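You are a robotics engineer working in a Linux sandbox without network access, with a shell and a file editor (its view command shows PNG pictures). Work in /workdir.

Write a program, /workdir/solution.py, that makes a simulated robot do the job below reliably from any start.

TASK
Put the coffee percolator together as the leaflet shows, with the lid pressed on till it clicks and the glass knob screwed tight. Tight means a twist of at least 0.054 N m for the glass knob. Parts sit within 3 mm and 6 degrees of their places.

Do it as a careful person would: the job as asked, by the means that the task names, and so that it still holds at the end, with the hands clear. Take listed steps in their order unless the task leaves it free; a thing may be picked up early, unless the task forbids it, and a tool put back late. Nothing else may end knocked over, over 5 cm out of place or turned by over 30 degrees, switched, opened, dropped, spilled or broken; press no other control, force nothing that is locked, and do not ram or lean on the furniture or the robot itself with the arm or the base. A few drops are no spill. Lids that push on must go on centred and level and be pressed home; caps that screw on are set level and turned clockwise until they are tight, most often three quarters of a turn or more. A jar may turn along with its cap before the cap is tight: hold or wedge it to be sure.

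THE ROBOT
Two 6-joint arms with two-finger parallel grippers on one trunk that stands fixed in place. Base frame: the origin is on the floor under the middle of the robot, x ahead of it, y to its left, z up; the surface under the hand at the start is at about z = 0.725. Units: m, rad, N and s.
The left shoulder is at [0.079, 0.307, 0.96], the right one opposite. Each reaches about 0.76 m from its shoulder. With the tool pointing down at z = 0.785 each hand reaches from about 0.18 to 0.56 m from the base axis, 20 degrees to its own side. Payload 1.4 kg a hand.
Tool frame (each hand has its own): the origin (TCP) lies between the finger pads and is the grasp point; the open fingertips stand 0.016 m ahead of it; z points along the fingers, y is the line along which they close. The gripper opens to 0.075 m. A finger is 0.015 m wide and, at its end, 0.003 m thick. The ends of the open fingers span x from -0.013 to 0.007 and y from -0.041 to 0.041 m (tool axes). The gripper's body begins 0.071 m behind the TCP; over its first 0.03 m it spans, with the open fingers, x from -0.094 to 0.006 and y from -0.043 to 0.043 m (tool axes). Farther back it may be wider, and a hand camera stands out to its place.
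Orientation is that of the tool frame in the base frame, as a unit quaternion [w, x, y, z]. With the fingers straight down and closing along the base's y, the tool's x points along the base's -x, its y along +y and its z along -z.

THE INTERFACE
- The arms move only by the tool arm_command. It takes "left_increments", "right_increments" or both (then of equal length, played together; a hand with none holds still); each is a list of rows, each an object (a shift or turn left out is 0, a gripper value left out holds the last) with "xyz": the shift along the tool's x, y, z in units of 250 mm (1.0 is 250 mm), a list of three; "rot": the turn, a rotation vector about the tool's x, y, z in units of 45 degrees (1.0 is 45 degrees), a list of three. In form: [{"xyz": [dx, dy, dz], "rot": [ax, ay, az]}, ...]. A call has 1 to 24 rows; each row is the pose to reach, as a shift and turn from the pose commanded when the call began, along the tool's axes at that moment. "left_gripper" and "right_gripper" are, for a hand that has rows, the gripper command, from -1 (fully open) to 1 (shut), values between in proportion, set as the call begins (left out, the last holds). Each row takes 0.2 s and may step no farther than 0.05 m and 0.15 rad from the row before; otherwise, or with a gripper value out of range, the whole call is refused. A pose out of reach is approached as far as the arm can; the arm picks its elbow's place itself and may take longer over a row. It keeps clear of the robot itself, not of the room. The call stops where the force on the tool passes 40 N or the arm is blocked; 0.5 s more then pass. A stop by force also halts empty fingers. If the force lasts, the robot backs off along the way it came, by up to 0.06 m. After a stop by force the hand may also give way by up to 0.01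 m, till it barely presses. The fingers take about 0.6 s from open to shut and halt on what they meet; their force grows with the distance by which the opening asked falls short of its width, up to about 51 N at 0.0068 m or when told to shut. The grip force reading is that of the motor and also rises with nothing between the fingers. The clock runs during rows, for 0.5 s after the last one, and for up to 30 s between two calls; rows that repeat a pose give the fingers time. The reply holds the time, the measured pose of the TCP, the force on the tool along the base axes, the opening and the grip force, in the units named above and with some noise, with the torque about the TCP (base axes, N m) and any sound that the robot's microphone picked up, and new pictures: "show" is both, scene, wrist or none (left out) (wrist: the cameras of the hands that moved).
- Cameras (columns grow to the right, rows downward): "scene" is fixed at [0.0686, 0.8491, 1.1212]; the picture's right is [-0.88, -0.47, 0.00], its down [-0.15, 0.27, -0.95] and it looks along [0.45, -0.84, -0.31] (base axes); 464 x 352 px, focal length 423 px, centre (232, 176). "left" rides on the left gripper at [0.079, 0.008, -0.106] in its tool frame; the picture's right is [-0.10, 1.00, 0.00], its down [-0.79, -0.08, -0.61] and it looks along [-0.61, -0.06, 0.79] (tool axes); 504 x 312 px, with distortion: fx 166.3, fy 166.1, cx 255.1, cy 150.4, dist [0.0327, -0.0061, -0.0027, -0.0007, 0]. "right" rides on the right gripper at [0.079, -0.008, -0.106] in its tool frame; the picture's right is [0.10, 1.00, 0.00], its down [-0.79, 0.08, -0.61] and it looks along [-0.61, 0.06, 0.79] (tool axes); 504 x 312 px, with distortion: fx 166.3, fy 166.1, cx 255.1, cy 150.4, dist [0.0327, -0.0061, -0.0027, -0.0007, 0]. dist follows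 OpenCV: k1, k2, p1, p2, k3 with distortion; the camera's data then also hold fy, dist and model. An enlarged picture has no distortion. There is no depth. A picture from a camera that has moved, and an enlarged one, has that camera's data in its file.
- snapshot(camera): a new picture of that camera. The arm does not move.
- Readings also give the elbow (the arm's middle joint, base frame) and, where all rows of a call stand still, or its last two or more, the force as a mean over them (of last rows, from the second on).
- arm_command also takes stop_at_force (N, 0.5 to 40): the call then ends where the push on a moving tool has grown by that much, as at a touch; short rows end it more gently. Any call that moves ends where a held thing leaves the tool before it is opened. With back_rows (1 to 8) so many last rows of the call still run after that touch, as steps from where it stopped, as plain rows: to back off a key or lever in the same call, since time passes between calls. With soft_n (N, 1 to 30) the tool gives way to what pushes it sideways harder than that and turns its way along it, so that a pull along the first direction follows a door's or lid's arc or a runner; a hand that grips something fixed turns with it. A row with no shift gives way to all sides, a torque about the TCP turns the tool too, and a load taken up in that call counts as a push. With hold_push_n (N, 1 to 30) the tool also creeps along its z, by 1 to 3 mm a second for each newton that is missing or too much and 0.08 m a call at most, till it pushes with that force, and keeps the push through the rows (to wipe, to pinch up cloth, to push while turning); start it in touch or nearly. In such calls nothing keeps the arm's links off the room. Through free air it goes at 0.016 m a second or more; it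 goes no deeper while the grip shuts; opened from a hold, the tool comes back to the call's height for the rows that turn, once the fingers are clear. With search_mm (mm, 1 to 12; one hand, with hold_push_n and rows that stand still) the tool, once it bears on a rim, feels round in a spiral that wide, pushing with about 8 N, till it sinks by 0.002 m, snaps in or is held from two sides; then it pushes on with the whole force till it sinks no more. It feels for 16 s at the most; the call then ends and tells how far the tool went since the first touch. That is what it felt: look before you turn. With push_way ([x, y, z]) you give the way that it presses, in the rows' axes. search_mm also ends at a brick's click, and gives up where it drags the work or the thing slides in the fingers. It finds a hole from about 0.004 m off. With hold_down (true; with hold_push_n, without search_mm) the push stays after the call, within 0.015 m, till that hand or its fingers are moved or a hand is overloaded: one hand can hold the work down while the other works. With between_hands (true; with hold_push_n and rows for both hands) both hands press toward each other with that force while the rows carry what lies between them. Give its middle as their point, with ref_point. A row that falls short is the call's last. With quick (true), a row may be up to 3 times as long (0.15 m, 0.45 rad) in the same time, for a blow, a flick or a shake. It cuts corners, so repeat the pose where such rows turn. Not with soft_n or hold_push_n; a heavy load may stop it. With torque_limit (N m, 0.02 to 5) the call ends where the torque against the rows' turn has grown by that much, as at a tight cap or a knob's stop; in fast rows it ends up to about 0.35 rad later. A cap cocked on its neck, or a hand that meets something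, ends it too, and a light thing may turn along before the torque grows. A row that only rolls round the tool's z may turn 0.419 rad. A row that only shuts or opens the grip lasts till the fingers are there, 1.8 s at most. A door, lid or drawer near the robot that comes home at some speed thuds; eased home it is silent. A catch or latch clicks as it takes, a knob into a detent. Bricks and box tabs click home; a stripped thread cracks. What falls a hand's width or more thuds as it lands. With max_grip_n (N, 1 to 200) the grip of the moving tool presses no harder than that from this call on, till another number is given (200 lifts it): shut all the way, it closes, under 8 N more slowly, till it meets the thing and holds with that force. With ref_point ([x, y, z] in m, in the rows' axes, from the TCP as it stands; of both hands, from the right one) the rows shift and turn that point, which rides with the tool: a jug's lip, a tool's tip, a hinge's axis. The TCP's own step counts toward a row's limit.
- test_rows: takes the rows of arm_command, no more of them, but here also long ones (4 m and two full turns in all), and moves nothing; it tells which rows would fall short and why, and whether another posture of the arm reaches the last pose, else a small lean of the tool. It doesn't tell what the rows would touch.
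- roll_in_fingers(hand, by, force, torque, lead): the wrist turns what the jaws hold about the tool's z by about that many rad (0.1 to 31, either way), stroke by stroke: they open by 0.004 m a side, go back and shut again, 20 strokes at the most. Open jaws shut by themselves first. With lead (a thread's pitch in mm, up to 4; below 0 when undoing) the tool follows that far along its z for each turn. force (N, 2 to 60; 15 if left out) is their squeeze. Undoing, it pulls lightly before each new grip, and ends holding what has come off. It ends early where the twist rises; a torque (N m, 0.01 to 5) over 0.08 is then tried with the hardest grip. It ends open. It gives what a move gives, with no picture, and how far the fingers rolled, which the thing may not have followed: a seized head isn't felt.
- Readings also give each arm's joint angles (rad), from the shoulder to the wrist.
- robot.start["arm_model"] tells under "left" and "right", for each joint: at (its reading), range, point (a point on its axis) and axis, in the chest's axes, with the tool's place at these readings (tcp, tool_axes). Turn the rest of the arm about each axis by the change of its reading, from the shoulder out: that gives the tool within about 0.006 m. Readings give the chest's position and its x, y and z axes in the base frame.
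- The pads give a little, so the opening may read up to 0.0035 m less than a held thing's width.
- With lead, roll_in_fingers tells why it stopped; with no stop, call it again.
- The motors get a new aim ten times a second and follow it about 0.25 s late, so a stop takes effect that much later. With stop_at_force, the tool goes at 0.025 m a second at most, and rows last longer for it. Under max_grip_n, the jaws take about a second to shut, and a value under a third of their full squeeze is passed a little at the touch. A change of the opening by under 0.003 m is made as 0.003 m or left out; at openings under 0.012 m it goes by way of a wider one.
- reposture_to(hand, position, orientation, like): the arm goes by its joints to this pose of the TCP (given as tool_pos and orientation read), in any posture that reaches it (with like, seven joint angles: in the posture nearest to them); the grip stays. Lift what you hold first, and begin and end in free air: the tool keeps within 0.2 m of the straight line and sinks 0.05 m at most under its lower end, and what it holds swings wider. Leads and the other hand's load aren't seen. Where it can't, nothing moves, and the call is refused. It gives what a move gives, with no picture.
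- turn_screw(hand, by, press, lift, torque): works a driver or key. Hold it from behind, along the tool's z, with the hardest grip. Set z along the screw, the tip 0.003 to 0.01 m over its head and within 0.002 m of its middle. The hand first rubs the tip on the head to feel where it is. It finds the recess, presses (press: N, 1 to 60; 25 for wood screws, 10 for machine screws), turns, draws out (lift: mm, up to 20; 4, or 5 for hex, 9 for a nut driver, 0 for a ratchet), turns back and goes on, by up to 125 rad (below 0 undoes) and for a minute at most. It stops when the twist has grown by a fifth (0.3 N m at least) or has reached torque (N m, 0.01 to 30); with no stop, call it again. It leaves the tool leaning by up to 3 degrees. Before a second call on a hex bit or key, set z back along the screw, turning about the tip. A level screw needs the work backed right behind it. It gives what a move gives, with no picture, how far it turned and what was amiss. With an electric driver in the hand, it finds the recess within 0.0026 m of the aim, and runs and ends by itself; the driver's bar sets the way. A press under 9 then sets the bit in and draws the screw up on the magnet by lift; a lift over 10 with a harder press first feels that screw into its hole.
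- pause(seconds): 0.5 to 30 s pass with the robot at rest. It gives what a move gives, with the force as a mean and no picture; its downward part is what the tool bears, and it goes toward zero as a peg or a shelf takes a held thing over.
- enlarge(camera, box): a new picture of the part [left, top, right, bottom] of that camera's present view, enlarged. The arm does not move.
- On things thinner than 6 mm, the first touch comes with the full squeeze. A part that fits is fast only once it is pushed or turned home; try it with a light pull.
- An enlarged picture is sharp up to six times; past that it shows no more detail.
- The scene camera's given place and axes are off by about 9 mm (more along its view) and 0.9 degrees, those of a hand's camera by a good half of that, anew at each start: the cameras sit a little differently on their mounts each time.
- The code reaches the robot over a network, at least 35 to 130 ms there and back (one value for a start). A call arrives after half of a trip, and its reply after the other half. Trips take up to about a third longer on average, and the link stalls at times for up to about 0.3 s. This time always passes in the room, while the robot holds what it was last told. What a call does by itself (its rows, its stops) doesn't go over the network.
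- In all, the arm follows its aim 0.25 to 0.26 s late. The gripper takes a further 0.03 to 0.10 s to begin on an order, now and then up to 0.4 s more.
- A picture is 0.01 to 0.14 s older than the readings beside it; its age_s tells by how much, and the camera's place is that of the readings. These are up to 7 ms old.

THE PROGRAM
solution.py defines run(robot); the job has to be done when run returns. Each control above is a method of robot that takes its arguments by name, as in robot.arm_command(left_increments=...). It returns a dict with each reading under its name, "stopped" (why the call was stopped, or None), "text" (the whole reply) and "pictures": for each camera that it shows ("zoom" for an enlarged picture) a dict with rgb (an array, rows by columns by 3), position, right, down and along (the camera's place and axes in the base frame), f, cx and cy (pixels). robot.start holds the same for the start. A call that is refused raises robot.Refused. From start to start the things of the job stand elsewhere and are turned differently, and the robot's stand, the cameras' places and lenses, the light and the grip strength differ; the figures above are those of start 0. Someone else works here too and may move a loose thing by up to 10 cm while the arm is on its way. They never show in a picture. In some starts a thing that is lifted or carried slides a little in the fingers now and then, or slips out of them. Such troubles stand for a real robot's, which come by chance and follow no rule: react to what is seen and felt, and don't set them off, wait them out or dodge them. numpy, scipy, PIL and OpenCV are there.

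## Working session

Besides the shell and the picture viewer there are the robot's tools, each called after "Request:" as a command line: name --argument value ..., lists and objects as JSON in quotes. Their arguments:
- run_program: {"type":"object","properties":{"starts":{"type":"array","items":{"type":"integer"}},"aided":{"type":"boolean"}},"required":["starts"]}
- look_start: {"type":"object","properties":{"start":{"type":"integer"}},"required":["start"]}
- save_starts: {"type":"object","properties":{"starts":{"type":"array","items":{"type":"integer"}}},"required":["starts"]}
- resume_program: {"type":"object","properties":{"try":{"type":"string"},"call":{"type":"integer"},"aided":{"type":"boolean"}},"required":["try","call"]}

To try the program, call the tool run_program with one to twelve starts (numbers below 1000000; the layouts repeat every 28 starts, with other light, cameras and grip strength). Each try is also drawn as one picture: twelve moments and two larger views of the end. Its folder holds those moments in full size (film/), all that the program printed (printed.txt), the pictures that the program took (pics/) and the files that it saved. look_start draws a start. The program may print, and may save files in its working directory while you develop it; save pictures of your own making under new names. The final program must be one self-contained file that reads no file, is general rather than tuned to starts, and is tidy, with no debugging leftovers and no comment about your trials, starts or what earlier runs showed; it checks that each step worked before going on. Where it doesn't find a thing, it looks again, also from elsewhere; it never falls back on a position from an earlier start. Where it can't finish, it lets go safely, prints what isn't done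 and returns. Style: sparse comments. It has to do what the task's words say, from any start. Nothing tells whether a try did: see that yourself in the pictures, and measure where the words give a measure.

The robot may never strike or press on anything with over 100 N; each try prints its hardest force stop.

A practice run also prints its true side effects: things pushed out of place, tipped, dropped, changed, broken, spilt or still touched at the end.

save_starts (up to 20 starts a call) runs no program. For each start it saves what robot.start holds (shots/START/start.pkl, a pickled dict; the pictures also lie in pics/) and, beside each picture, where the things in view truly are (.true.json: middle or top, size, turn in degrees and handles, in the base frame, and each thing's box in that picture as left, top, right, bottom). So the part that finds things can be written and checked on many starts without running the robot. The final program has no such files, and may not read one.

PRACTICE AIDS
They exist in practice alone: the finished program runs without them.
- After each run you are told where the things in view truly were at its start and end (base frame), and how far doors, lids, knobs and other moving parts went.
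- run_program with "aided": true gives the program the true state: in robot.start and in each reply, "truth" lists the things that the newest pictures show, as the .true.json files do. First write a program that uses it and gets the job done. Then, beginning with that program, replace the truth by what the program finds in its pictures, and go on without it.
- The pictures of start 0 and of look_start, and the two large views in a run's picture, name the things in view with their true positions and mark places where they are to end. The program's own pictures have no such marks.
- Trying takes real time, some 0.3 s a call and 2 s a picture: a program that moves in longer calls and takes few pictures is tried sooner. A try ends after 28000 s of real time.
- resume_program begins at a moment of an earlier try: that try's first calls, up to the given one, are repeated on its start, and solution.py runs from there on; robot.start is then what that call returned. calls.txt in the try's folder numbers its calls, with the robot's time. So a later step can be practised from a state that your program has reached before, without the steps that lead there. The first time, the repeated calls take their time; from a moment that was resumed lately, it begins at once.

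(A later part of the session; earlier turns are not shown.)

```bash
cd /workdir && cat src/e_world.py
```

```text
# ---------------------------------------------------------------- the table top

def signed_distance(mask):
    mask = mask.astype(np.uint8)
    return cv2.distanceTransform(mask, cv2.DIST_L2, 5) - cv2.distanceTransform(1 - mask, cv2.DIST_L2, 5)


def blobs(mask, least):
    count, labels, stats, _ = cv2.connectedComponentsWithStats(mask.astype(np.uint8))
    return [labels == k for k in np.argsort(-stats[1:, 4]) + 1 if stats[k, 4] >= least]


def opened(mask, size):
    return cv2.morphologyEx(mask.astype(np.uint8), cv2.MORPH_OPEN, cv2.getStructuringElement(cv2.MORPH_ELLIPSE, (size, size))) > 0


def board_coloured(tones):
    return np.minimum(tones[..., 1], tones[..., 2]) - tones[..., 0] > 0.12


class Table:
    """What lies on the table, seen from above."""

    def __init__(self, views):
        self.map = Map((0.16, -0.56), (0.94, 0.72), 2 * MM)
        self.tones, self.seen = self.map.mosaic(views)
        self.tones = cv2.GaussianBlur(self.tones, (0, 0), 1)
        red, green, blue = np.moveaxis(self.tones, 2, 0)
        bright = green > np.median(green[self.seen]) - 0.7
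        boards = np.zeros(red.shape, np.uint8)
        for blob in blobs(opened(board_coloured(self.tones) & bright, 7), 4000):
            corners = cv2.boxPoints(cv2.minAreaRect(cv2.findNonZero(blob.astype(np.uint8))))
            cv2.fillConvexPoly(boards, np.round(corners).astype(np.int32), 1)
        self.on_board = signed_distance(opened(boards, 13)) * self.map.step
        beakers = opened((green - blue > 0.75) | ((green - blue > 0.2) & (green - red > 0.12)), 9)
        self.beakers = beakers & (self.on_board < -0.02) & (self.map.xy[..., 1] < -0.25)
        self.off_beakers = -signed_distance(self.beakers) * self.map.step
        cv2.fillConvexPoly(boards, cv2.convexHull(cv2.findNonZero(boards)), 1)
        self.among_boards = signed_distance(boards) * self.map.step
        looks = np.dstack([red - green, green - blue, 0.3 * green])
        wood = norm(looks - np.median(looks[self.seen & (np.abs(self.among_boards + 0.03) < 0.02)], 0)) < 0.13
        top = blobs(opened(wood & self.seen, 5) | (self.among_boards > -6 * MM), 0)[0]
        self.top = np.logical_or.accumulate(np.logical_or.accumulate(top)[:, ::-1], 1)[:, ::-1] & self.seen

    def height(self, points, room=0.0):
        return np.where(self.map.pick(self.on_board, points) > -room, BOARD, TABLE)

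    def offset(self, view, point, bodies):
        """The shift that brings the boards, as a close view shows them near this point, onto the map."""
        patch = Map(point[:2] - 0.05, point[:2] + 0.05, 2 * MM)
        mask, uv = view.unblocked(), view.project(patch.points(BOARD))
        for body in bodies:
            cv2.fillConvexPoly(mask, cv2.convexHull(view.project(body.hull()).astype(np.int32)), 0)
        seen = sample(mask, uv, cv2.INTER_NEAREST) > 0
        shifts = lattice([0.026, 0.026, 0], MM * 2)
        wrong = (self.map.pick(self.on_board, patch.points(BOARD)[seen] + shifts[:, None]) > 0) != board_coloured(sample(view.tones(2), uv))[seen]
        return shifts[np.argmin(wrong.sum(1) + (norm(shifts) / (3 * MM)) ** 2)]

    def rest(self, body):
        """The height of what this body rests on."""
        inside = self.map.pick(self.on_board, body.middle)
        if body.shape is STEM and body.lying:
            return float(self.height(body.p))
        if abs(inside) > body.shape.radius + 4 * MM or (abs(inside) > 4 * MM and not 6 < body.tilt < 45):
            return BOARD if inside > 0 else TABLE
        return TABLE if 6 < body.tilt < 45 or body.lowest < (TABLE + BOARD) / 2 else BOARD

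    def clearance(self, points, radii):
        """How far these balls are from the table and what stands fixed near it, and how far from the boards."""
        over_beakers = np.maximum(self.map.pick(self.off_beakers, points), points[..., 2] - TABLE - 0.095)
        over_boards = np.maximum(points[..., 2] - BOARD, -self.map.pick(self.on_board, points) - MM)
        return np.min([points[..., 2] - TABLE, over_beakers, off_robot(points)], 0) - radii, over_boards - radii


def off_robot(points):
    """How far these points are from the arms' bases and from the shelf that bears them."""
    x, y, z = np.moveaxis(points, -1, 0)
    return np.minimum(np.maximum(x - 0.175, z - 0.86), np.hypot(x - SHOULDER["left"][0], np.abs(y) - SHOULDER["left"][1]) - 0.05)


def hand_balls(gap):
    """Balls that cover the hand: their middles in the tool frame, and their radii."""
    balls = [(0.097, 0, -0.128, 0.022), (-0.044, 0, -0.18, 0.045), (-0.044, 0, -0.25, 0.045), (0.04, 0, -0.125, 0.025)]
    balls += [(x, y, z, 0.028) for x in (-0.068, -0.02) for y in (-0.022, 0.022) for z in (-0.09, -0.13)]
    for z in MM * np.array([16, 12, 7, 0, -8, -17, -28, -40, -52]):
        far, near, thick = (np.interp(-z, -FINGER[:, 0], FINGER[:, k]) for k in (1, 2, 3))
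        r = thick / 2
        for x in np.linspace(far + r, near - r, int((near - far) / (thick + 3 * MM)) + 2):
            balls += [(x, side * (gap / 2 + r), min(z, TIP[2] - r), r) for side in (-1, 1)]
    balls = np.array(balls)
    return balls[:, :3], balls[:, 3]


def gap_to(body, points, radii):
    return (body.distance(points) - radii).min(-1)


class World:
    """Where things are, and which poses of a hand are free."""

    def __init__(self):
        self.table = None
        self.bodies = {}
        self.fitted = []
        self.bare = np.float32(1)  # the least clutter yet seen at each place
        self.fittings = np.zeros((0, 4))  # balls on the pot's handle and spout, about its foot

    @property
    def pot(self):
        return self.bodies[POT]

    def move_pot(self, by):
        for shape in {POT, *self.fitted} & set(self.bodies):
            self.bodies[shape] = self.bodies[shape].shifted(by)

    def in_pot(self, point):
        return norm((point - self.pot.p)[:2]) < POT.radius

    def find_handle(self, views):
        """The handle is the dark bar that stands off the pot; the spout is opposite."""
        ways = np.radians(np.arange(0, 360, 4))
        points = self.pot.p + level(ways)[:, None] * HANDLE[:, :1] + UP * HANDLE[:, 1:]
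        total = count = 0
        for view in views:
            uv = view.project(points)
            rays = points[:, :, None] + unit(view.p - points)[:, :, None] * np.arange(0, 0.15, 0.01)[:, None]
            seen = (sample(view.unblocked(), uv, cv2.INTER_NEAREST) > 0) & (Body(COVERED, self.pot.p).distance(rays) > 0).all(2)
            total = total + seen * (sample(view.tones(1), uv).max(2) - np.median(view.tones(1)))
            count = count + seen
        way = ways[np.argmin(total.sum(1) / (count.sum(1) + 3))]
        self.fittings = np.array([[*(r * level(way) + z * UP), 0.013] for r, z in (*HANDLE, *SPOUT)])
        return way

    def seat(self, shape, over=0.0):
        return Body(shape, self.pot.at(SEAT[shape] + over))

    def around(self, shape):
        return [body for other, body in self.bodies.items() if other is not shape]

    def clearance(self, arm, points, radii, but=None, both=True):
        """For each set of balls, how far it stays from all things above the table."""
        free = np.full(points.shape[:-2], 0.1)
        for body in self.around(but):
            near = norm(points - body.middle).min(-1) < body.shape.radius + body.shape.height / 2 + 0.08
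            if near.any():
                free[near] = np.minimum(free[near], gap_to(body, points[near], radii))
        balls = self.fittings + np.r_[self.pot.p, 0] if POT in self.bodies else []
        if both:
            coarse = np.array([[-0.01, 0, -0.025], [-0.03, 0, -0.1], [0.08, 0, -0.125], [-0.044, 0, -0.22]])
            balls = [*balls, *np.c_[carried(arm.other.pose(), coarse), [0.05, 0.075, 0.04, 0.06]]]
        for *middle, radius in balls:
            free = np.minimum(free, (norm(points - middle) - radii).min(-1) - radius)
        return free

    def rate(self, arm, poses, gap, body=None, least=5 * MM, back=0.04):
        """The cost of each pose, infinite where the hand can't be or can't get there; body is the part between its fingers."""
        away = shifted(poses, back * retreat(poses))
        q = arm.calibration.joints(poses)
        margin = np.minimum(joint_margin(q), joint_margin(arm.calibration.joints(away)))
        cost = 0.25 * q[:, 5] ** 2 + 1.5 * (q[:, 4] - np.pi / 2) ** 2 + 3 * np.maximum(0.3 - margin, 0)
        cost += 100 * np.maximum(1 - q[:, 2], 0) ** 2
        cost += 40 * poses.R[:, 2, 1] ** 2 * bool(body and body.lying)
        cost[(margin < 0.03) | (poses.R[:, 2, 2] > -0.2)] = np.inf
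        middles, radii = hand_balls(gap)
        for stage in ("table", "part", "things"):
            open_ = np.isfinite(cost)
            points = carried(Pose(poses.p[open_], poses.R[open_]), middles)
            if not open_.any():
                break
            if stage == "table":
                free, off_boards = (np.array(self.table.clearance(points, radii)) - 0.3 * np.maximum(radii - 3 * MM, 0)).min(-1)
                cost[open_] += np.where((free < MM) | (off_boards < -4 * MM), np.inf, 1500 * np.maximum(1.5 * MM - off_boards, 0))
            elif stage == "part" and body and not arm.held:
                cost[open_] += np.where(gap_to(body, points, radii) < 0.7 * MM, np.inf, 0)
            elif stage == "things":
                free = self.clearance(arm, points, radii, body and body.shape, both=False)
                cost[open_] += np.where(free < least, np.inf, 100 * np.maximum(4 * least - free, 0))
        return cost

    def route(self, arm, goal, but=None):
        """Joint angles that lead clear of everything to this pose."""
        middles, radii = hand_balls(arm.gap())
        if arm.held:
            extra = np.vstack([arm.held.hull()[::2], np.linspace(arm.held.p, arm.held.top, 12)])
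            middles, radii = np.vstack([middles, extra]), np.r_[radii, np.full(len(extra), 3 * MM)]

        def free(path):
            poses = [compose(arm.calibration.local, forward(arm.hand, q + arm.calibration.error(q))) for q in path]
            points = carried(Pose(np.array([p.p for p in poses]), np.array([p.R for p in poses])), middles)
            return np.minimum(self.clearance(arm, points, radii, but), np.min(self.table.clearance(points, radii), (0, -1)))

        def raised(pose):
            steps = [[arm.calibration.joints(pose)]]
            for rise in (0.03, 0.07, 0.12, 0.17, 0.23):
                inward = np.arange(0, 0.25, 0.01)[:, None] * -level(heading(arm.hand, pose.p))
                q = arm.calibration.joints(Pose(pose.p + rise * UP + inward, np.tile(pose.R, (len(inward), 1, 1))))
                if (joint_margin(q) > 0.04).any():
                    steps.append(steps[-1] + [q[np.argmax(joint_margin(q) > 0.04)]])
            return steps

        ups, downs = raised(arm.pose()), raised(goal)
        ends = free([ups[0][0], downs[0][0]])
        best, best_slack = None, -np.inf
        for up, down in sorted(((u, d) for u in ups for d in downs), key=lambda pair: len(pair[0]) + len(pair[1])):
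            stops = up + down[::-1]
            path = [q for a, b in zip(stops, stops[1:]) for q in arm.joint_path(a, b)]
            fine = np.vstack([np.linspace(a, b, 3, endpoint=False) for a, b in zip(stops[:1] + path, path)])
            moved = [np.abs(fine - end).max(1) for end in (stops[0], stops[-1])]
            need = np.minimum(0.02, np.minimum(*(end - 2 * MM + 0.03 * d for end, d in zip(ends, moved))))
            slack = (free(fine) - need).min()
            if slack > best_slack:
                best, best_slack = path, slack
            if slack >= 0:
                break
        if best_slack < -8 * MM:
            raise Trouble("no clear way for the hand")
        return best

    def viewpoint(self, arm, point, distance, slant, but=None, ahead=(10, 16, 22), turned=0.0):
        """A pose whose camera sees this point from about this distance and angle to the vertical, and its cost."""
        ways, pitches, aheads = combinations(np.radians(np.arange(-100, 101, 20)), np.arange(-10, 61, 5), ahead)
        R = tool_axes(heading(arm.hand, point) + ways, pitches)
        rays = (R @ np.stack([-np.sin(np.radians(aheads)), 0 * aheads, np.cos(np.radians(aheads))], -1)[..., None])[..., 0]
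        poses = Pose(point - distance * rays - R @ arm.calibration.mount().p, R)
        cost = self.rate(arm, poses, OPEN, least=0.02, back=0) + ((pitches + aheads - slant) / 12) ** 2 + 0.5 * (ways - turned) ** 2
        sight = point - rays[:, None] * np.linspace(0.03, distance, 30)[:, None]
        cost += 20 * (self.clearance(arm, sight, 0.0, but, both=False) < 0.012) * (but is not POT)
        k = np.argmin(cost)
        return Pose(poses.p[k], poses.R[k]), cost[k]


def retreat(pose):
    return unit(UP - 0.6 * pose.R[..., 2])


# ---------------------------------------------------------------- choosing grips and regrips

LEANS = np.arange(-180, 180, 5)


def axes_about(axis, y):
    x = unit(np.cross(y, axis))
    return np.stack([x, np.cross(axis, x), axis], -1)


def holding(shape, grip, lean):
    """The part in the tool frame when it is taken at this grip, the tool leaning so from the part's axis."""
    height, _, depth = shape.grips[grip]
    axis = tool_axes(0.0, lean)[2]
    return Body(shape, TIP + [1.3 * MM - 0.25 * depth, 0, -depth] - height * axis, axis)


def poses_for(held, body, step=15):
    """The tool poses, all round the body's axis, that bring what is held to it."""
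    side = np.cross(UP, body.axis) if norm(body.axis[:2]) > 1e-6 else np.array([0, 1.0, 0])
    spins = turn(np.outer(np.radians(np.arange(0, 360, step)), UP))
    R = axes_about(body.axis, side) @ spins @ axes_about(held.axis, np.array([0, 1.0, 0])).T
    return Pose(body.p - R @ held.p, R)


def opening(shape, grip):
    return shape.grips[grip, 1] + 0.014


class Planner:
    """Finds the cheapest chain of grips and put-downs that ends with the left hand ready to fit a part."""

    def __init__(self, world, arms):
        self.world, self.arms = world, arms

    def costs(self, arm, body, back=0.04):
        """For each grip and lean, the cost of the best way to hold this body."""
        shape, costs = body.shape, []
        for grip in range(len(shape.grips)):
            options = [poses_for(holding(shape, grip, lean), body) for lean in LEANS]
            poses = Pose(*(np.concatenate(column) for column in zip(*options)))
            cost = self.world.rate(arm, poses, opening(shape, grip), body, back=back)
            costs.append(cost.reshape(len(LEANS), -1).min(1) + 0.5 * grip)
        return np.array(costs)

    def fitting_costs(self, shape):
        arm = self.arms["left"]
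        costs = self.costs(arm, self.world.seat(shape, STAGE[shape] - SEAT[shape]), back=0.0)
        costs[1 if shape is STEM else 2:] = np.inf
        return costs + np.where(np.abs(LEANS - 22) < 20, ((LEANS - 20) / 5) ** 2, np.inf)

    def spots(self, shape, lying):
        """Free flat places for a put-down, the handiest first."""
        table = self.world.table
        points = table.map.points(TABLE)[::8, ::8].reshape(-1, 3)
        points[:, 2] = table.height(points)
        size = shape.radius + 0.012
        flat = np.minimum(table.map.pick(table.among_boards, points), np.abs(table.map.pick(table.on_board, points))) > size
        points = points[flat]
        free = self.world.clearance(self.arms["left"], points[:, None] + [[0, 0, 0.005], [0, 0, 0.1]], 0.0, shape, both=False)
        reach = [norm((points - SHOULDER[hand])[:, :2]) for hand in HANDS]
        cost = 30 * np.maximum(shape.radius + 0.07 - free, 0) + 8 * np.maximum(reach[0] - 0.42, 0) + 10 * np.maximum(0.3 - reach[0], 0)
        cost += 8 * np.maximum(reach[1] - 0.48, 0) * (shape is not STEM) + 15 * np.maximum(0.35 - points[:, 0], 0)
        cost += 1e3 * (free < shape.radius + 0.02)
        return [points[k] for k in peaks(-cost, points, 0.06, 3 if lying else 5) if cost[k] < 1e3]

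    def rests(self, shape, lying):
        if not lying:
            return [Body(shape, spot) for spot in self.spots(shape, lying)]
        bodies = []
        for spot in self.spots(shape, lying):
            for way in np.radians(np.arange(0, 360, 30)):
                body = laid(shape, spot, way)
                body = body.set_on(self.world.table.height(body.p))
                line = np.linspace(body.p, body.top, 12)
                if (self.world.table.map.pick(self.world.table.among_boards, line).min() > 0.01
                        and self.world.clearance(self.arms["left"], line[None], shape.radius, shape, both=False)[0] > 0.02):
                    bodies.append(body)
        return bodies

    def plan(self, body):
        """The arm, grip and lean to take this body with, and where to put it down (None: fit it now)."""
        shape = body.shape
        ends = [body, flipped(body)] if shape is SPRING and body.lying else [body]
        goal = {"left": self.fitting_costs(shape), "right": np.inf}
        places, tables = list(ends), [{hand: self.costs(arm, end) for hand, arm in self.arms.items()} for end in ends]
        for lying in (None, False, True):
            if lying is not None:
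                rests = self.rests(shape, lying)
                places += rests
                tables += [{hand: self.costs(arm, rest) for hand, arm in self.arms.items()} for rest in rests]
            slack = SLACK.get(shape, 0) // 5
            loose = [{hand: np.min([np.roll(c, k, 1) + abs(k) for k in range(-slack, slack + 1)], 0) for hand, c in t.items()} for t in tables]
            rest_cost = np.array([np.min(t["left"] + goal["left"]) for t in tables])
            for _ in range(3):
                onward = {hand: np.min([np.full_like(goal["left"], np.inf)] + [t[hand] + c + REGRIP for t, c in zip(loose, rest_cost)][len(ends):], 0)
                          for hand in HANDS}
                rest_cost = np.minimum(rest_cost, [min(np.min(t[hand] + onward[hand]) for hand in HANDS) for t in tables])
            if rest_cost[:len(ends)].min() < (REGRIP if lying is None else 4 * REGRIP if not lying else np.inf):
                break
        else:
            raise Trouble(f"no grip on the {shape.name}")
        first = int(np.argmin(rest_cost[:len(ends)]))
        options = [(tables[first]["left"] + goal["left"], "left", None)]
        options += [(tables[first][hand] + loose[k][hand] + rest_cost[k] + REGRIP, hand, places[k])
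                    for k in range(len(ends), len(places)) for hand in HANDS]
        cost, hand, place = min(options, key=lambda option: option[0].min())
        grip, lean = np.unravel_index(cost.argmin(), cost.shape)
        return ends[first], self.arms[hand], grip, LEANS[lean], place

    def way_out(self, arm):
        """A place where this hand can put down what it holds, upright if that can be."""
        shape = arm.held.shape
        for lying in (False, True):
            for place in self.rests(shape, lying):
                if np.isfinite(self.world.rate(arm, poses_for(arm.held, place), arm.gap() + 0.009, place)).any():
                    return place
        raise Trouble(f"there is no place for the {shape.name}")


REGRIP = 6.0


def flipped(body):
    return Body(body.shape, body.top, -body.axis, body.score)


def laid(shape, middle, way):
    """A part on its side, its top pointing this way."""
    axis = level(way) - UP * (0.145 if shape is STEM else 0)
    return Body(shape, middle - unit(axis) * shape.height / 2, axis).set_on(middle[2])
```

```bash
cd /workdir && cat src/f_find.py src/g_hands.py
```

```text
# ---------------------------------------------------------------- finding the parts

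def plane_edges(grid, views, z):
    """The views' edge directions, laid onto a level plane."""
    total, count = 0, 10
    for view in views:
        rgb, seen = grid.lay(view, z)
        distance = norm(grid.points(z) - view.p)
        weight = seen * (distance < 0.55) / distance ** 2
        total = total + directions(cv2.GaussianBlur(log_tones(rgb), (0, 0), 1), 1) * weight[..., None]
        count = count + weight
    return (total / count[..., None]).astype(np.float32)


def align_arms(views, calibrations):
    """Turn both arms about their bases until they agree on the edges that lie between them."""
    grid, reach = Map((0.16, -0.28), (0.66, 0.28), 2 * MM), 20
    swings = np.array([np.cross(UP, [0.4, 0, 0] - SHOULDER[c.hand])[:2] for c in calibrations]).T * [-1, 1]
    for _ in range(2):
        fields = [plane_edges(grid, [v for v in views if v.calibration is c], TABLE + 4 * MM) for c in calibrations]
        first, second = (field - cv2.GaussianBlur(field, (0, 0), 5) for field in fields)
        scores = cv2.matchTemplate(first, second[reach:-reach, reach:-reach], cv2.TM_CCORR)
        shift = (np.array(np.unravel_index(scores.argmax(), scores.shape)) - reach) * grid.step
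        note('align', shift * 1000)
        for c, yaw in zip(calibrations, np.linalg.solve(swings, shift)):
            c.values[0] += yaw
        for view in views:
            view.place()


def rings(field, radius):
    """How well a circle of this radius (in cells) lies on edges."""
    y, x = np.mgrid[-32:33, -32:33]
    d = np.hypot(x, y) + 1e-6
    band = np.exp(-((d - radius) / 1.2) ** 2)
    band /= band.sum() * d * d
    return cv2.filter2D(field[..., 0], -1, band * (x * x - y * y)) + cv2.filter2D(field[..., 1], -1, band * 2 * x * y)


def excess(layer, core, surround):
    """How far each spot stands out over all that lies round it (sizes in cells)."""
    circle = cv2.circle(np.zeros((2 * surround + 1,) * 2, np.uint8), (surround, surround), surround, 1)
    return np.clip(cv2.GaussianBlur(layer, (0, 0), core) - cv2.dilate(cv2.blur(layer, (3, 3)), circle), 0, 0.3)


def spots(grid, views, sizes):
    """A map of clutter, and for each size a map of spots that are greyer, lighter or darker than their ground."""
    totals, count = 0, 30
    for view in views:
        rgb, seen = grid.lay(view, TABLE + 0.017)
        distance = norm(grid.points(TABLE) - view.p)
        weight = cv2.erode(seen.astype(np.uint8), np.ones((9, 9), np.uint8)) * (distance < 0.55) / distance ** 4
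        tones = log_tones(cv2.medianBlur(rgb, 5))
        odd, grey = tones - log_tones(cv2.medianBlur(rgb, 31)), tones.mean(2)
        layers = [np.minimum(np.ptp(odd, axis=2) + 0.3 * np.abs(odd.mean(2)), 0.2)]
        layers += [excess(-np.ptp(tones, axis=2), *size) + 0.3 * (excess(grey, *size) + excess(-grey, *size)) for size in sizes]
        totals, count = totals + weight * np.array(layers), count + weight
    return [cv2.GaussianBlur(total / count, (0, 0), 1.5) for total in totals]


def likelihoods(world, views):
    """A map for each part, in the order in which they are best told from the rest."""
    grid = world.table.map
    high, middle, low = (plane_edges(grid, views, TABLE + z) for z in (0.135, 0.045, 0.013))
    clutter, stem, knob, spring = spots(grid, views, [(4, 20), (3, 16), (1.5, 10)])
    fresh = excess(np.maximum(clutter - world.bare, 0), 1.5, 16)
    world.bare = np.minimum(world.bare, cv2.dilate(clutter, np.ones((5, 5), np.uint8)))
    cells = MM / grid.step
    maps = {POT: rings(high, 46.6 * cells), BASKET: rings(middle, 35 * cells), LID: rings(low, 49.5 * cells),
            DISC: rings(low, 28.4 * cells) + rings(low, 12 * cells), PLATE: rings(low, 37.4 * cells),
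            STEM: rings(low, 24 * cells) + 2 * stem, KNOB: knob - 0.4 * spring, SPRING: spring}
    near_boards = np.clip((world.table.among_boards + 0.2) / 0.08, 0, 1)
    wanted = next(shape for shape in (*PARTS, POT) if shape not in world.fitted)
    return {shape: layer * near_boards + fresh * (shape is wanted) for shape, layer in maps.items()}


def resting(lead, table):
    """The ways in which a part may rest near this lead, in families of like poses."""
    shape, centre = lead.shape, lead.p if lead.shape is STEM else lead.middle
    spot = np.r_[centre[:2], table.height(centre)]
    upright = Body(shape, spot)
    if shape is STEM:
        lying = [laid(shape, spot, way) for way in np.radians(np.arange(0, 360, 6))]
        lying = [body.shifted((spot - body.p) * [1, 1, 0]) for body in lying]
        return [[upright], lying]
    if shape is SPRING:
        return [[upright], [laid(shape, spot, way) for way in np.radians(np.arange(0, 180, 15))]]
    if shape is KNOB:
        return [[upright], [flipped(upright)], [laid(shape, spot, way) for way in np.radians(np.arange(0, 360, 20))]]
    return [[upright] + [Body(shape, spot + 2 * MM * UP, UP + 0.2 * level(way)) for way in np.arange(6) * np.pi / 3]]


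def best_views(views, point, count):
    def worth(view):
        uv = view.project(point + 0.03 * level(np.arange(4) * np.pi / 2))
        return (sample(view.unblocked(), uv[None], cv2.INTER_NEAREST) > 0).all() / norm(view.p - point)
    return sorted(views, key=worth)[-count:]


def find_leads(world, views):
    """For each loose part, the bodies that may be it, likeliest first; the first goes into the world."""
    table, leads = world.table, {}
    points = table.map.points(TABLE).reshape(-1, 3)
    points[:, 2] = table.height(points)
    allowed = (table.top & (table.off_beakers > 0.02)).ravel()
    layers = {shape: np.where(allowed, layer.ravel(), -1) for shape, layer in likelihoods(world, views).items()
              if shape not in world.fitted}
    world.bodies = {shape: body for shape, body in world.bodies.items() if shape is POT or shape in world.fitted}
    shape = COVERED if LID in world.fitted else POT
    pots = [Body(shape, np.r_[points[k, :2], TABLE]) for k in peaks(layers.pop(POT), points, 0.025, 2)]
    pot = max((locate([body], best_views(views, body.top, 4), Doubt(8 * MM, 0.1, 0.1 * MM)) for body in pots), key=lambda body: body.score)
    if POT in world.bodies:
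        world.move_pot((pot.p - world.pot.p) * [1, 1, 0])
    else:
        world.bodies[POT] = Body(POT, np.r_[pot.p[:2], TABLE])
    for shape, scores in layers.items():
        for body in world.around(shape):
            for point in np.linspace(body.p, body.top, 6):
                scores[norm((points - point)[:, :2]) < body.shape.radius + 8 * MM] = -1
        bodies = [Body(shape, points[k]) for k in peaks(scores, points, 0.025, 4)]
        if shape is STEM:
            bodies = [locate(sum(resting(body, table), []), best_views(views, body.p, 2), Doubt(0.012, 3, 2 * MM), world.around(shape), 2)
                      for body in bodies]
            bodies.sort(key=lambda body: -body.score)
        leads[shape], world.bodies[shape] = bodies, bodies[0]
    return leads


# ---------------------------------------------------------------- handling

def bring(pose, here, there):
    """The tool pose that keeps the same hold on a body after it has gone from here to there."""
    R = swing(here.axis, there.axis)
    return Pose(there.p + R @ (pose.p - here.p), R @ pose.R)


def note(*words):
    pass


class Hands:
    """Finding, taking and putting down the loose parts."""

    def __init__(self, robot):
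        self.rig = Rig(robot)
        self.left, self.right = self.arms = tuple(self.rig.arms.values())
        self.world = World()
        self.planner = Planner(self.world, self.rig.arms)
        self.leads, self.rounds = {}, 0

    def photograph(self):
        """A round of pictures of the table, each round from slightly other places."""
        views, swerve = [], 7 * np.sin(2.2 * self.rounds)
        self.rounds += 1
        for reach, bearing, *rest in SURVEY:
            self.rig.move_both({arm: survey_pose(arm.hand, reach, bearing + swerve, *rest) for arm in self.arms})
            views += [arm.snapshot() for arm in self.arms]
        return views

    def calibrate(self):
        fingers = {arm: [] for arm in self.arms}
        for k, (place, gap) in enumerate(((6, 0.03), (0, 0.06), (2, 0.04), (7, 0.05))):
            self.rig.move_both({arm: survey_pose(arm.hand, *SURVEY[place]) for arm in self.arms})
            for arm in self.arms:
                arm.grip(gap)
                tips = np.array([[0, side * arm.gap() / 2, z] for side in (-1, 1) for z in (0.016, -0.005)])
                fingers[arm].append(arm.zoom(carried(arm.pose(), tips), 0.02))
                arm.grip(OPEN)
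            if k and min([calibrate_mount(fingers[arm], arm.calibration) for arm in self.arms]) > 0.5:
                break
        views = []
        for _ in range(3):
            views += self.photograph()
            misfit = calibrate(views, [arm.calibration for arm in self.arms])
            note('calibration', k, misfit)
            if misfit < 2.5 * MM:
                break
        align_arms(views, [arm.calibration for arm in self.arms])
        self.take_stock(views[-2 * len(SURVEY):])

    def take_stock(self, views):
        self.world.table = Table(views)
        self.leads = find_leads(self.world, views)
        self.world.find_handle(views)
        note('stock', views)

    def look_around(self):
        for arm in self.arms:
            self.park(arm)
            arm.grip(OPEN)
        self.take_stock(self.photograph())

    def travel(self, arm, goal, but=None):
        path = self.world.route(arm, goal, but)
        arm.follow(path + path[-1:])

    def park(self, arm):
        goal = survey_pose(arm.hand, *PARK)
        if norm(arm.pose().p - goal.p) > 0.03:
            self.travel(arm, goal)
        arm.calibration.local = STILL

    def best_pose(self, arm, held, bodies, gap, back=0.04):
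        options = [poses_for(held, body, 5 if body.lying else 15) for body in bodies]
        costs = [self.world.rate(arm, poses, gap, body, back=back) + angle(body.axis, bodies[0].axis) / 5
                 for poses, body in zip(options, bodies)]
        k, j = np.unravel_index(np.argmin(costs), np.shape(costs))
        if not np.isfinite(costs[k][j]):
            raise Trouble(f"there is no free pose for the {held.shape.name}")
        return Pose(options[k].p[j], options[k].R[j])

    def ground(self, arm, view, seen, spot):
        """Set a fitted part down at this spot of the map, and the hand with it. Only a large part tells the hand's height."""
        surface = self.world.table.rest(seen.shifted((spot - seen.middle) * [1, 1, 0]))
        if seen.shape in (SPRING, KNOB):
            if abs(seen.axis[2]) > 0.985:
                seen = seen.moved(about(seen.middle, rotvec(swing(seen.axis, np.sign(seen.axis[2]) * UP))))
            ray = seen.middle - view.p
            seen = seen.shifted((surface - seen.lowest) * ray / ray[2])
        body = self.world.bodies[seen.shape] = seen.shifted(spot - seen.middle).set_on(surface)
        arm.correct(Pose(body.p - seen.p, np.eye(3)))
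        return body

    def feel_table(self, arm):
        """Touch the table with the fingertips to learn how high the hand truly is."""
        arm.press(2, 24)
        middles, radii = hand_balls(arm.gap())
        points = carried(arm.pose(), middles)
        error = min(((points[:, 2] - radii - self.world.table.height(points, room)).min() for room in (-5 * MM, 5 * MM)), key=abs)
        note('felt', error * 1000)
        arm.correct(Pose(-np.clip(error, -7 * MM, 7 * MM) * UP, np.eye(3)))

    def examine(self, lead):
        """Look closely at a place where a part may be. Returns the best fit there."""
        shape, totals, body = lead.shape, 0, lead
        self.world.bodies[shape] = lead
        looks = ((15, 0.0), (40, 0.8)) if shape in (SPRING, KNOB) or lead.lying else ((38, 0.0),)
        for k, (slant, turned) in enumerate(looks):
            points = {arm: self.world.viewpoint(arm, body.middle, 0.17 + shape.height / 2, slant, shape, turned=turned)
                      for arm in (self.arms if k == 0 else [arm])}
            arm = min(points, key=lambda arm: points[arm][1] - 1.5 * (arm is self.left))
            if not np.isfinite(points[arm][1]):
                return Body(shape, lead.p, lead.axis)
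            self.park(arm.other)
            self.travel(arm, points[arm][0])
            arm.grip(OPEN)
            families = resting(body, self.world.table)
            view = arm.zoom(body.hull(), 0.06 if shape is STEM and lead.lying and not k else 0.028)
            fits = [locate(family, [view], Doubt(0.008 if k else 0.017, 7, 4 * MM, 2), self.world.around(shape)) for family in families]
            totals = totals + np.array([fit.score for fit in fits])
            body = fits[totals.argmax()]
            note('examine', arm.hand, view, body, lead, np.round([fit.score for fit in fits], 2))
        body.score = totals.max() / len(looks)
        if body.score < SEEN:
            return body
        offset = self.world.table.offset(view, body.middle, [body, *self.world.around(shape)])
        note('offset', offset * 1000, self.world.table.map.pick(self.world.table.on_board, body.middle + offset) * 1000)
        return self.ground(arm, view, body, body.middle + offset)

    def inspect(self, shape, count):
        """Find a part at one of its likeliest places."""
        fits = []
        for lead in self.leads[shape][:count]:
            fits.append(self.examine(lead))
            if fits[-1].score > 0.62:
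                break
        body = self.world.bodies[shape] = max(fits, key=lambda fit: fit.score - 0.03 * fits.index(fit))
        if body.score < SEEN:
            raise Trouble(f"the {shape.name} is not where it was seen")
        return body

    def pick(self, arm, body, grip, lean):
        shape = body.shape
        in_pot = self.world.in_pot(body.middle)
        held, gap = holding(shape, grip, lean), opening(shape, grip)
        pose = self.best_pose(arm, held, [body], gap)
        away = UP if in_pot else retreat(pose)
        self.park(arm.other)
        self.travel(arm, shifted(pose, 0.045 * away))
        arm.grip(gap)
        for back, shift in ((0.045, 0.018), (0.015, 4 * MM)):
            if shape is SPRING and back < 0.04 and not in_pot:
                arm.move(shifted(pose, (body.lowest + 8 * MM - (pose.p + pose.R @ TIP)[2]) * UP), 6 * MM)
                self.feel_table(arm)
            arm.settle(shifted(pose, back * away), 1.5 * MM)
            view = arm.zoom(body.hull(), 1.3 * shift)
            seen = locate([body], [view], Doubt(shift, 7 if body.lying else 3, 3 * MM, 2), self.world.around(shape))
            note('sight', arm.hand, view, seen, body)
            if seen.score < SEEN - 0.05:
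                raise Trouble(f"the {shape.name} is not where it was seen")
            seen = seen if in_pot else self.ground(arm, view, seen, body.middle)
            pose, body = bring(pose, body, seen), seen
        arm.settle(pose, 0.8 * MM, 4 * MM)
        arm.grip(0)
        note('gripped', arm.gap() * 1000, (arm.pose().p - pose.p) * 1000)
        if abs(arm.gap() - shape.grips[grip, 1] + MM) > 3 * MM:
            raise Trouble(f"the grip on the {shape.name} missed")
        arm.held = held.shifted((pose.p - arm.pose().p) @ pose.R * [1, 0, 1])
        self.world.bodies.pop(shape, None)
        self.raise_load(arm)

    def raise_load(self, arm):
        """Lift the held part off the table or out of the pot, and measure it."""
        if not self.world.in_pot(arm.load().middle):
            self.lift(arm, arm.pose())
            return self.check_hold(arm)
        for _ in range(2):
            rise = (self.world.pot.p - arm.load().p)[2] + STAGE[arm.held.shape]
            arm.move(shifted(arm.pose(), max(rise, 0) * UP), 8 * MM)
            self.check_hold(arm)

    def check_hold(self, arm, views=None):
        """Measure how the part lies in the fingers; it may have slid down or swung."""
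        shape, hull = arm.held.shape, arm.load().hull()
        if arm.gap() < 4 * MM:
            raise Trouble(f"the {shape.name} slipped out of the fingers")
        views = views or [arm.zoom(np.vstack([hull, hull - 0.01 * UP]), 8 * MM)]
        tool, others = views[0].tool, self.world.around(shape)
        guess = Body(shape, arm.held.p * [1, 0, 1], arm.held.axis * [1, 0, 1]).moved(tool)
        tip, hinge = tool.p + tool.R @ TIP, tool.R[:, 1]
        body = follow_up(guess, views, Doubt(0.8 * MM, 0.5, 0.5 * MM, 1, hinge), Doubt(4 * MM, 6, MM, 2, hinge), others)
        if body.score < 0.62:
            down = hinge * hinge[2] - UP
            slid = [guess.shifted(d * down) for d in np.arange(0, np.clip(guess.hull()[:, 2].max() - tip[2], MM, 0.03), 6 * MM)]
            swung = [guess.moved(about(tip, hinge * np.radians(a))) for a in range(-40, 41, 10) if a]
            other = locate(slid + swung, views, Doubt(5 * MM, 6, MM, 2, hinge), others)
            body = other if other.score > body.score + 0.08 else body
        note('held', arm.hand, views, body, guess)
        if body.score < 0.3:
            raise Trouble(f"the {shape.name} is not in the fingers as it was")
        arm.held = body.moved(invert(tool))

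    def release(self, arm):
        body, pose = arm.load(), arm.pose()
        arm.held = None
        self.world.bodies[body.shape] = body
        self.withdraw(arm, pose)

    def withdraw(self, arm, pose):
        """Open the fingers a little and lift the hand clear."""
        arm.grip(min(arm.gap() + 0.009, OPEN))
        self.lift(arm, pose)

    def lift(self, arm, pose):
        if self.world.in_pot(pose.p):
            arm.move(shifted(pose, max(self.world.pot.p[2] + 0.2 - pose.p[2], 0.03) * UP), 8 * MM)
        elif pose.p[2] < TABLE + 0.17:
            arm.move(shifted(pose, 0.04 * retreat(pose)), 8 * MM)

    def put_down(self, arm, place):
        shape = place.shape
        leaning = [Body(shape, place.p, place.axis + np.tan(np.radians(tilt)) * place.R @ level(way)).set_on(place.lowest)
                   for tilt in range(5, SLACK.get(shape, 0) + 6, 5) for way in np.arange(12) * np.pi / 6]
        pose = self.best_pose(arm, arm.held, [place] + leaning, arm.gap() + 0.009)
        goal = arm.held.moved(pose)
        self.park(arm.other)
        self.travel(arm, shifted(pose, 0.04 * retreat(pose)))
        self.check_hold(arm)
        pose = bring(pose, arm.held.moved(pose), goal)
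        arm.settle(shifted(pose, 9 * MM * UP), 2 * MM, 8 * MM)
        arm.press(2, 22)
        note('put down', (arm.pose().p - pose.p) * 1000)
        self.release(arm)
        self.world.bodies[shape] = place

    def fetch(self, shape, count):
        """Get a part into the left hand, held the way it goes in."""
        body = self.inspect(shape, count)
        for _ in range(6):
            body, arm, grip, lean, place = self.planner.plan(body)
            note('plan', arm.hand, grip, lean, place and (place.p.round(3), place.axis.round(2)))
            self.pick(arm, body, grip, lean)
            if not place:
                return
            self.put_down(arm, place)
            self.leads[shape] = [place]
            body = self.inspect(shape, 1)
        raise Trouble(f"the {shape.name} could not be brought upright")

    def empty_hands(self):
        """Set down what is still held, and lift the hands clear."""
        for arm in self.arms:
            if arm.held and arm.gap() > 4 * MM:
                self.raise_load(arm)
                self.put_down(arm, self.planner.way_out(arm))
            else:
                arm.held = None
                self.withdraw(arm, arm.pose())
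```

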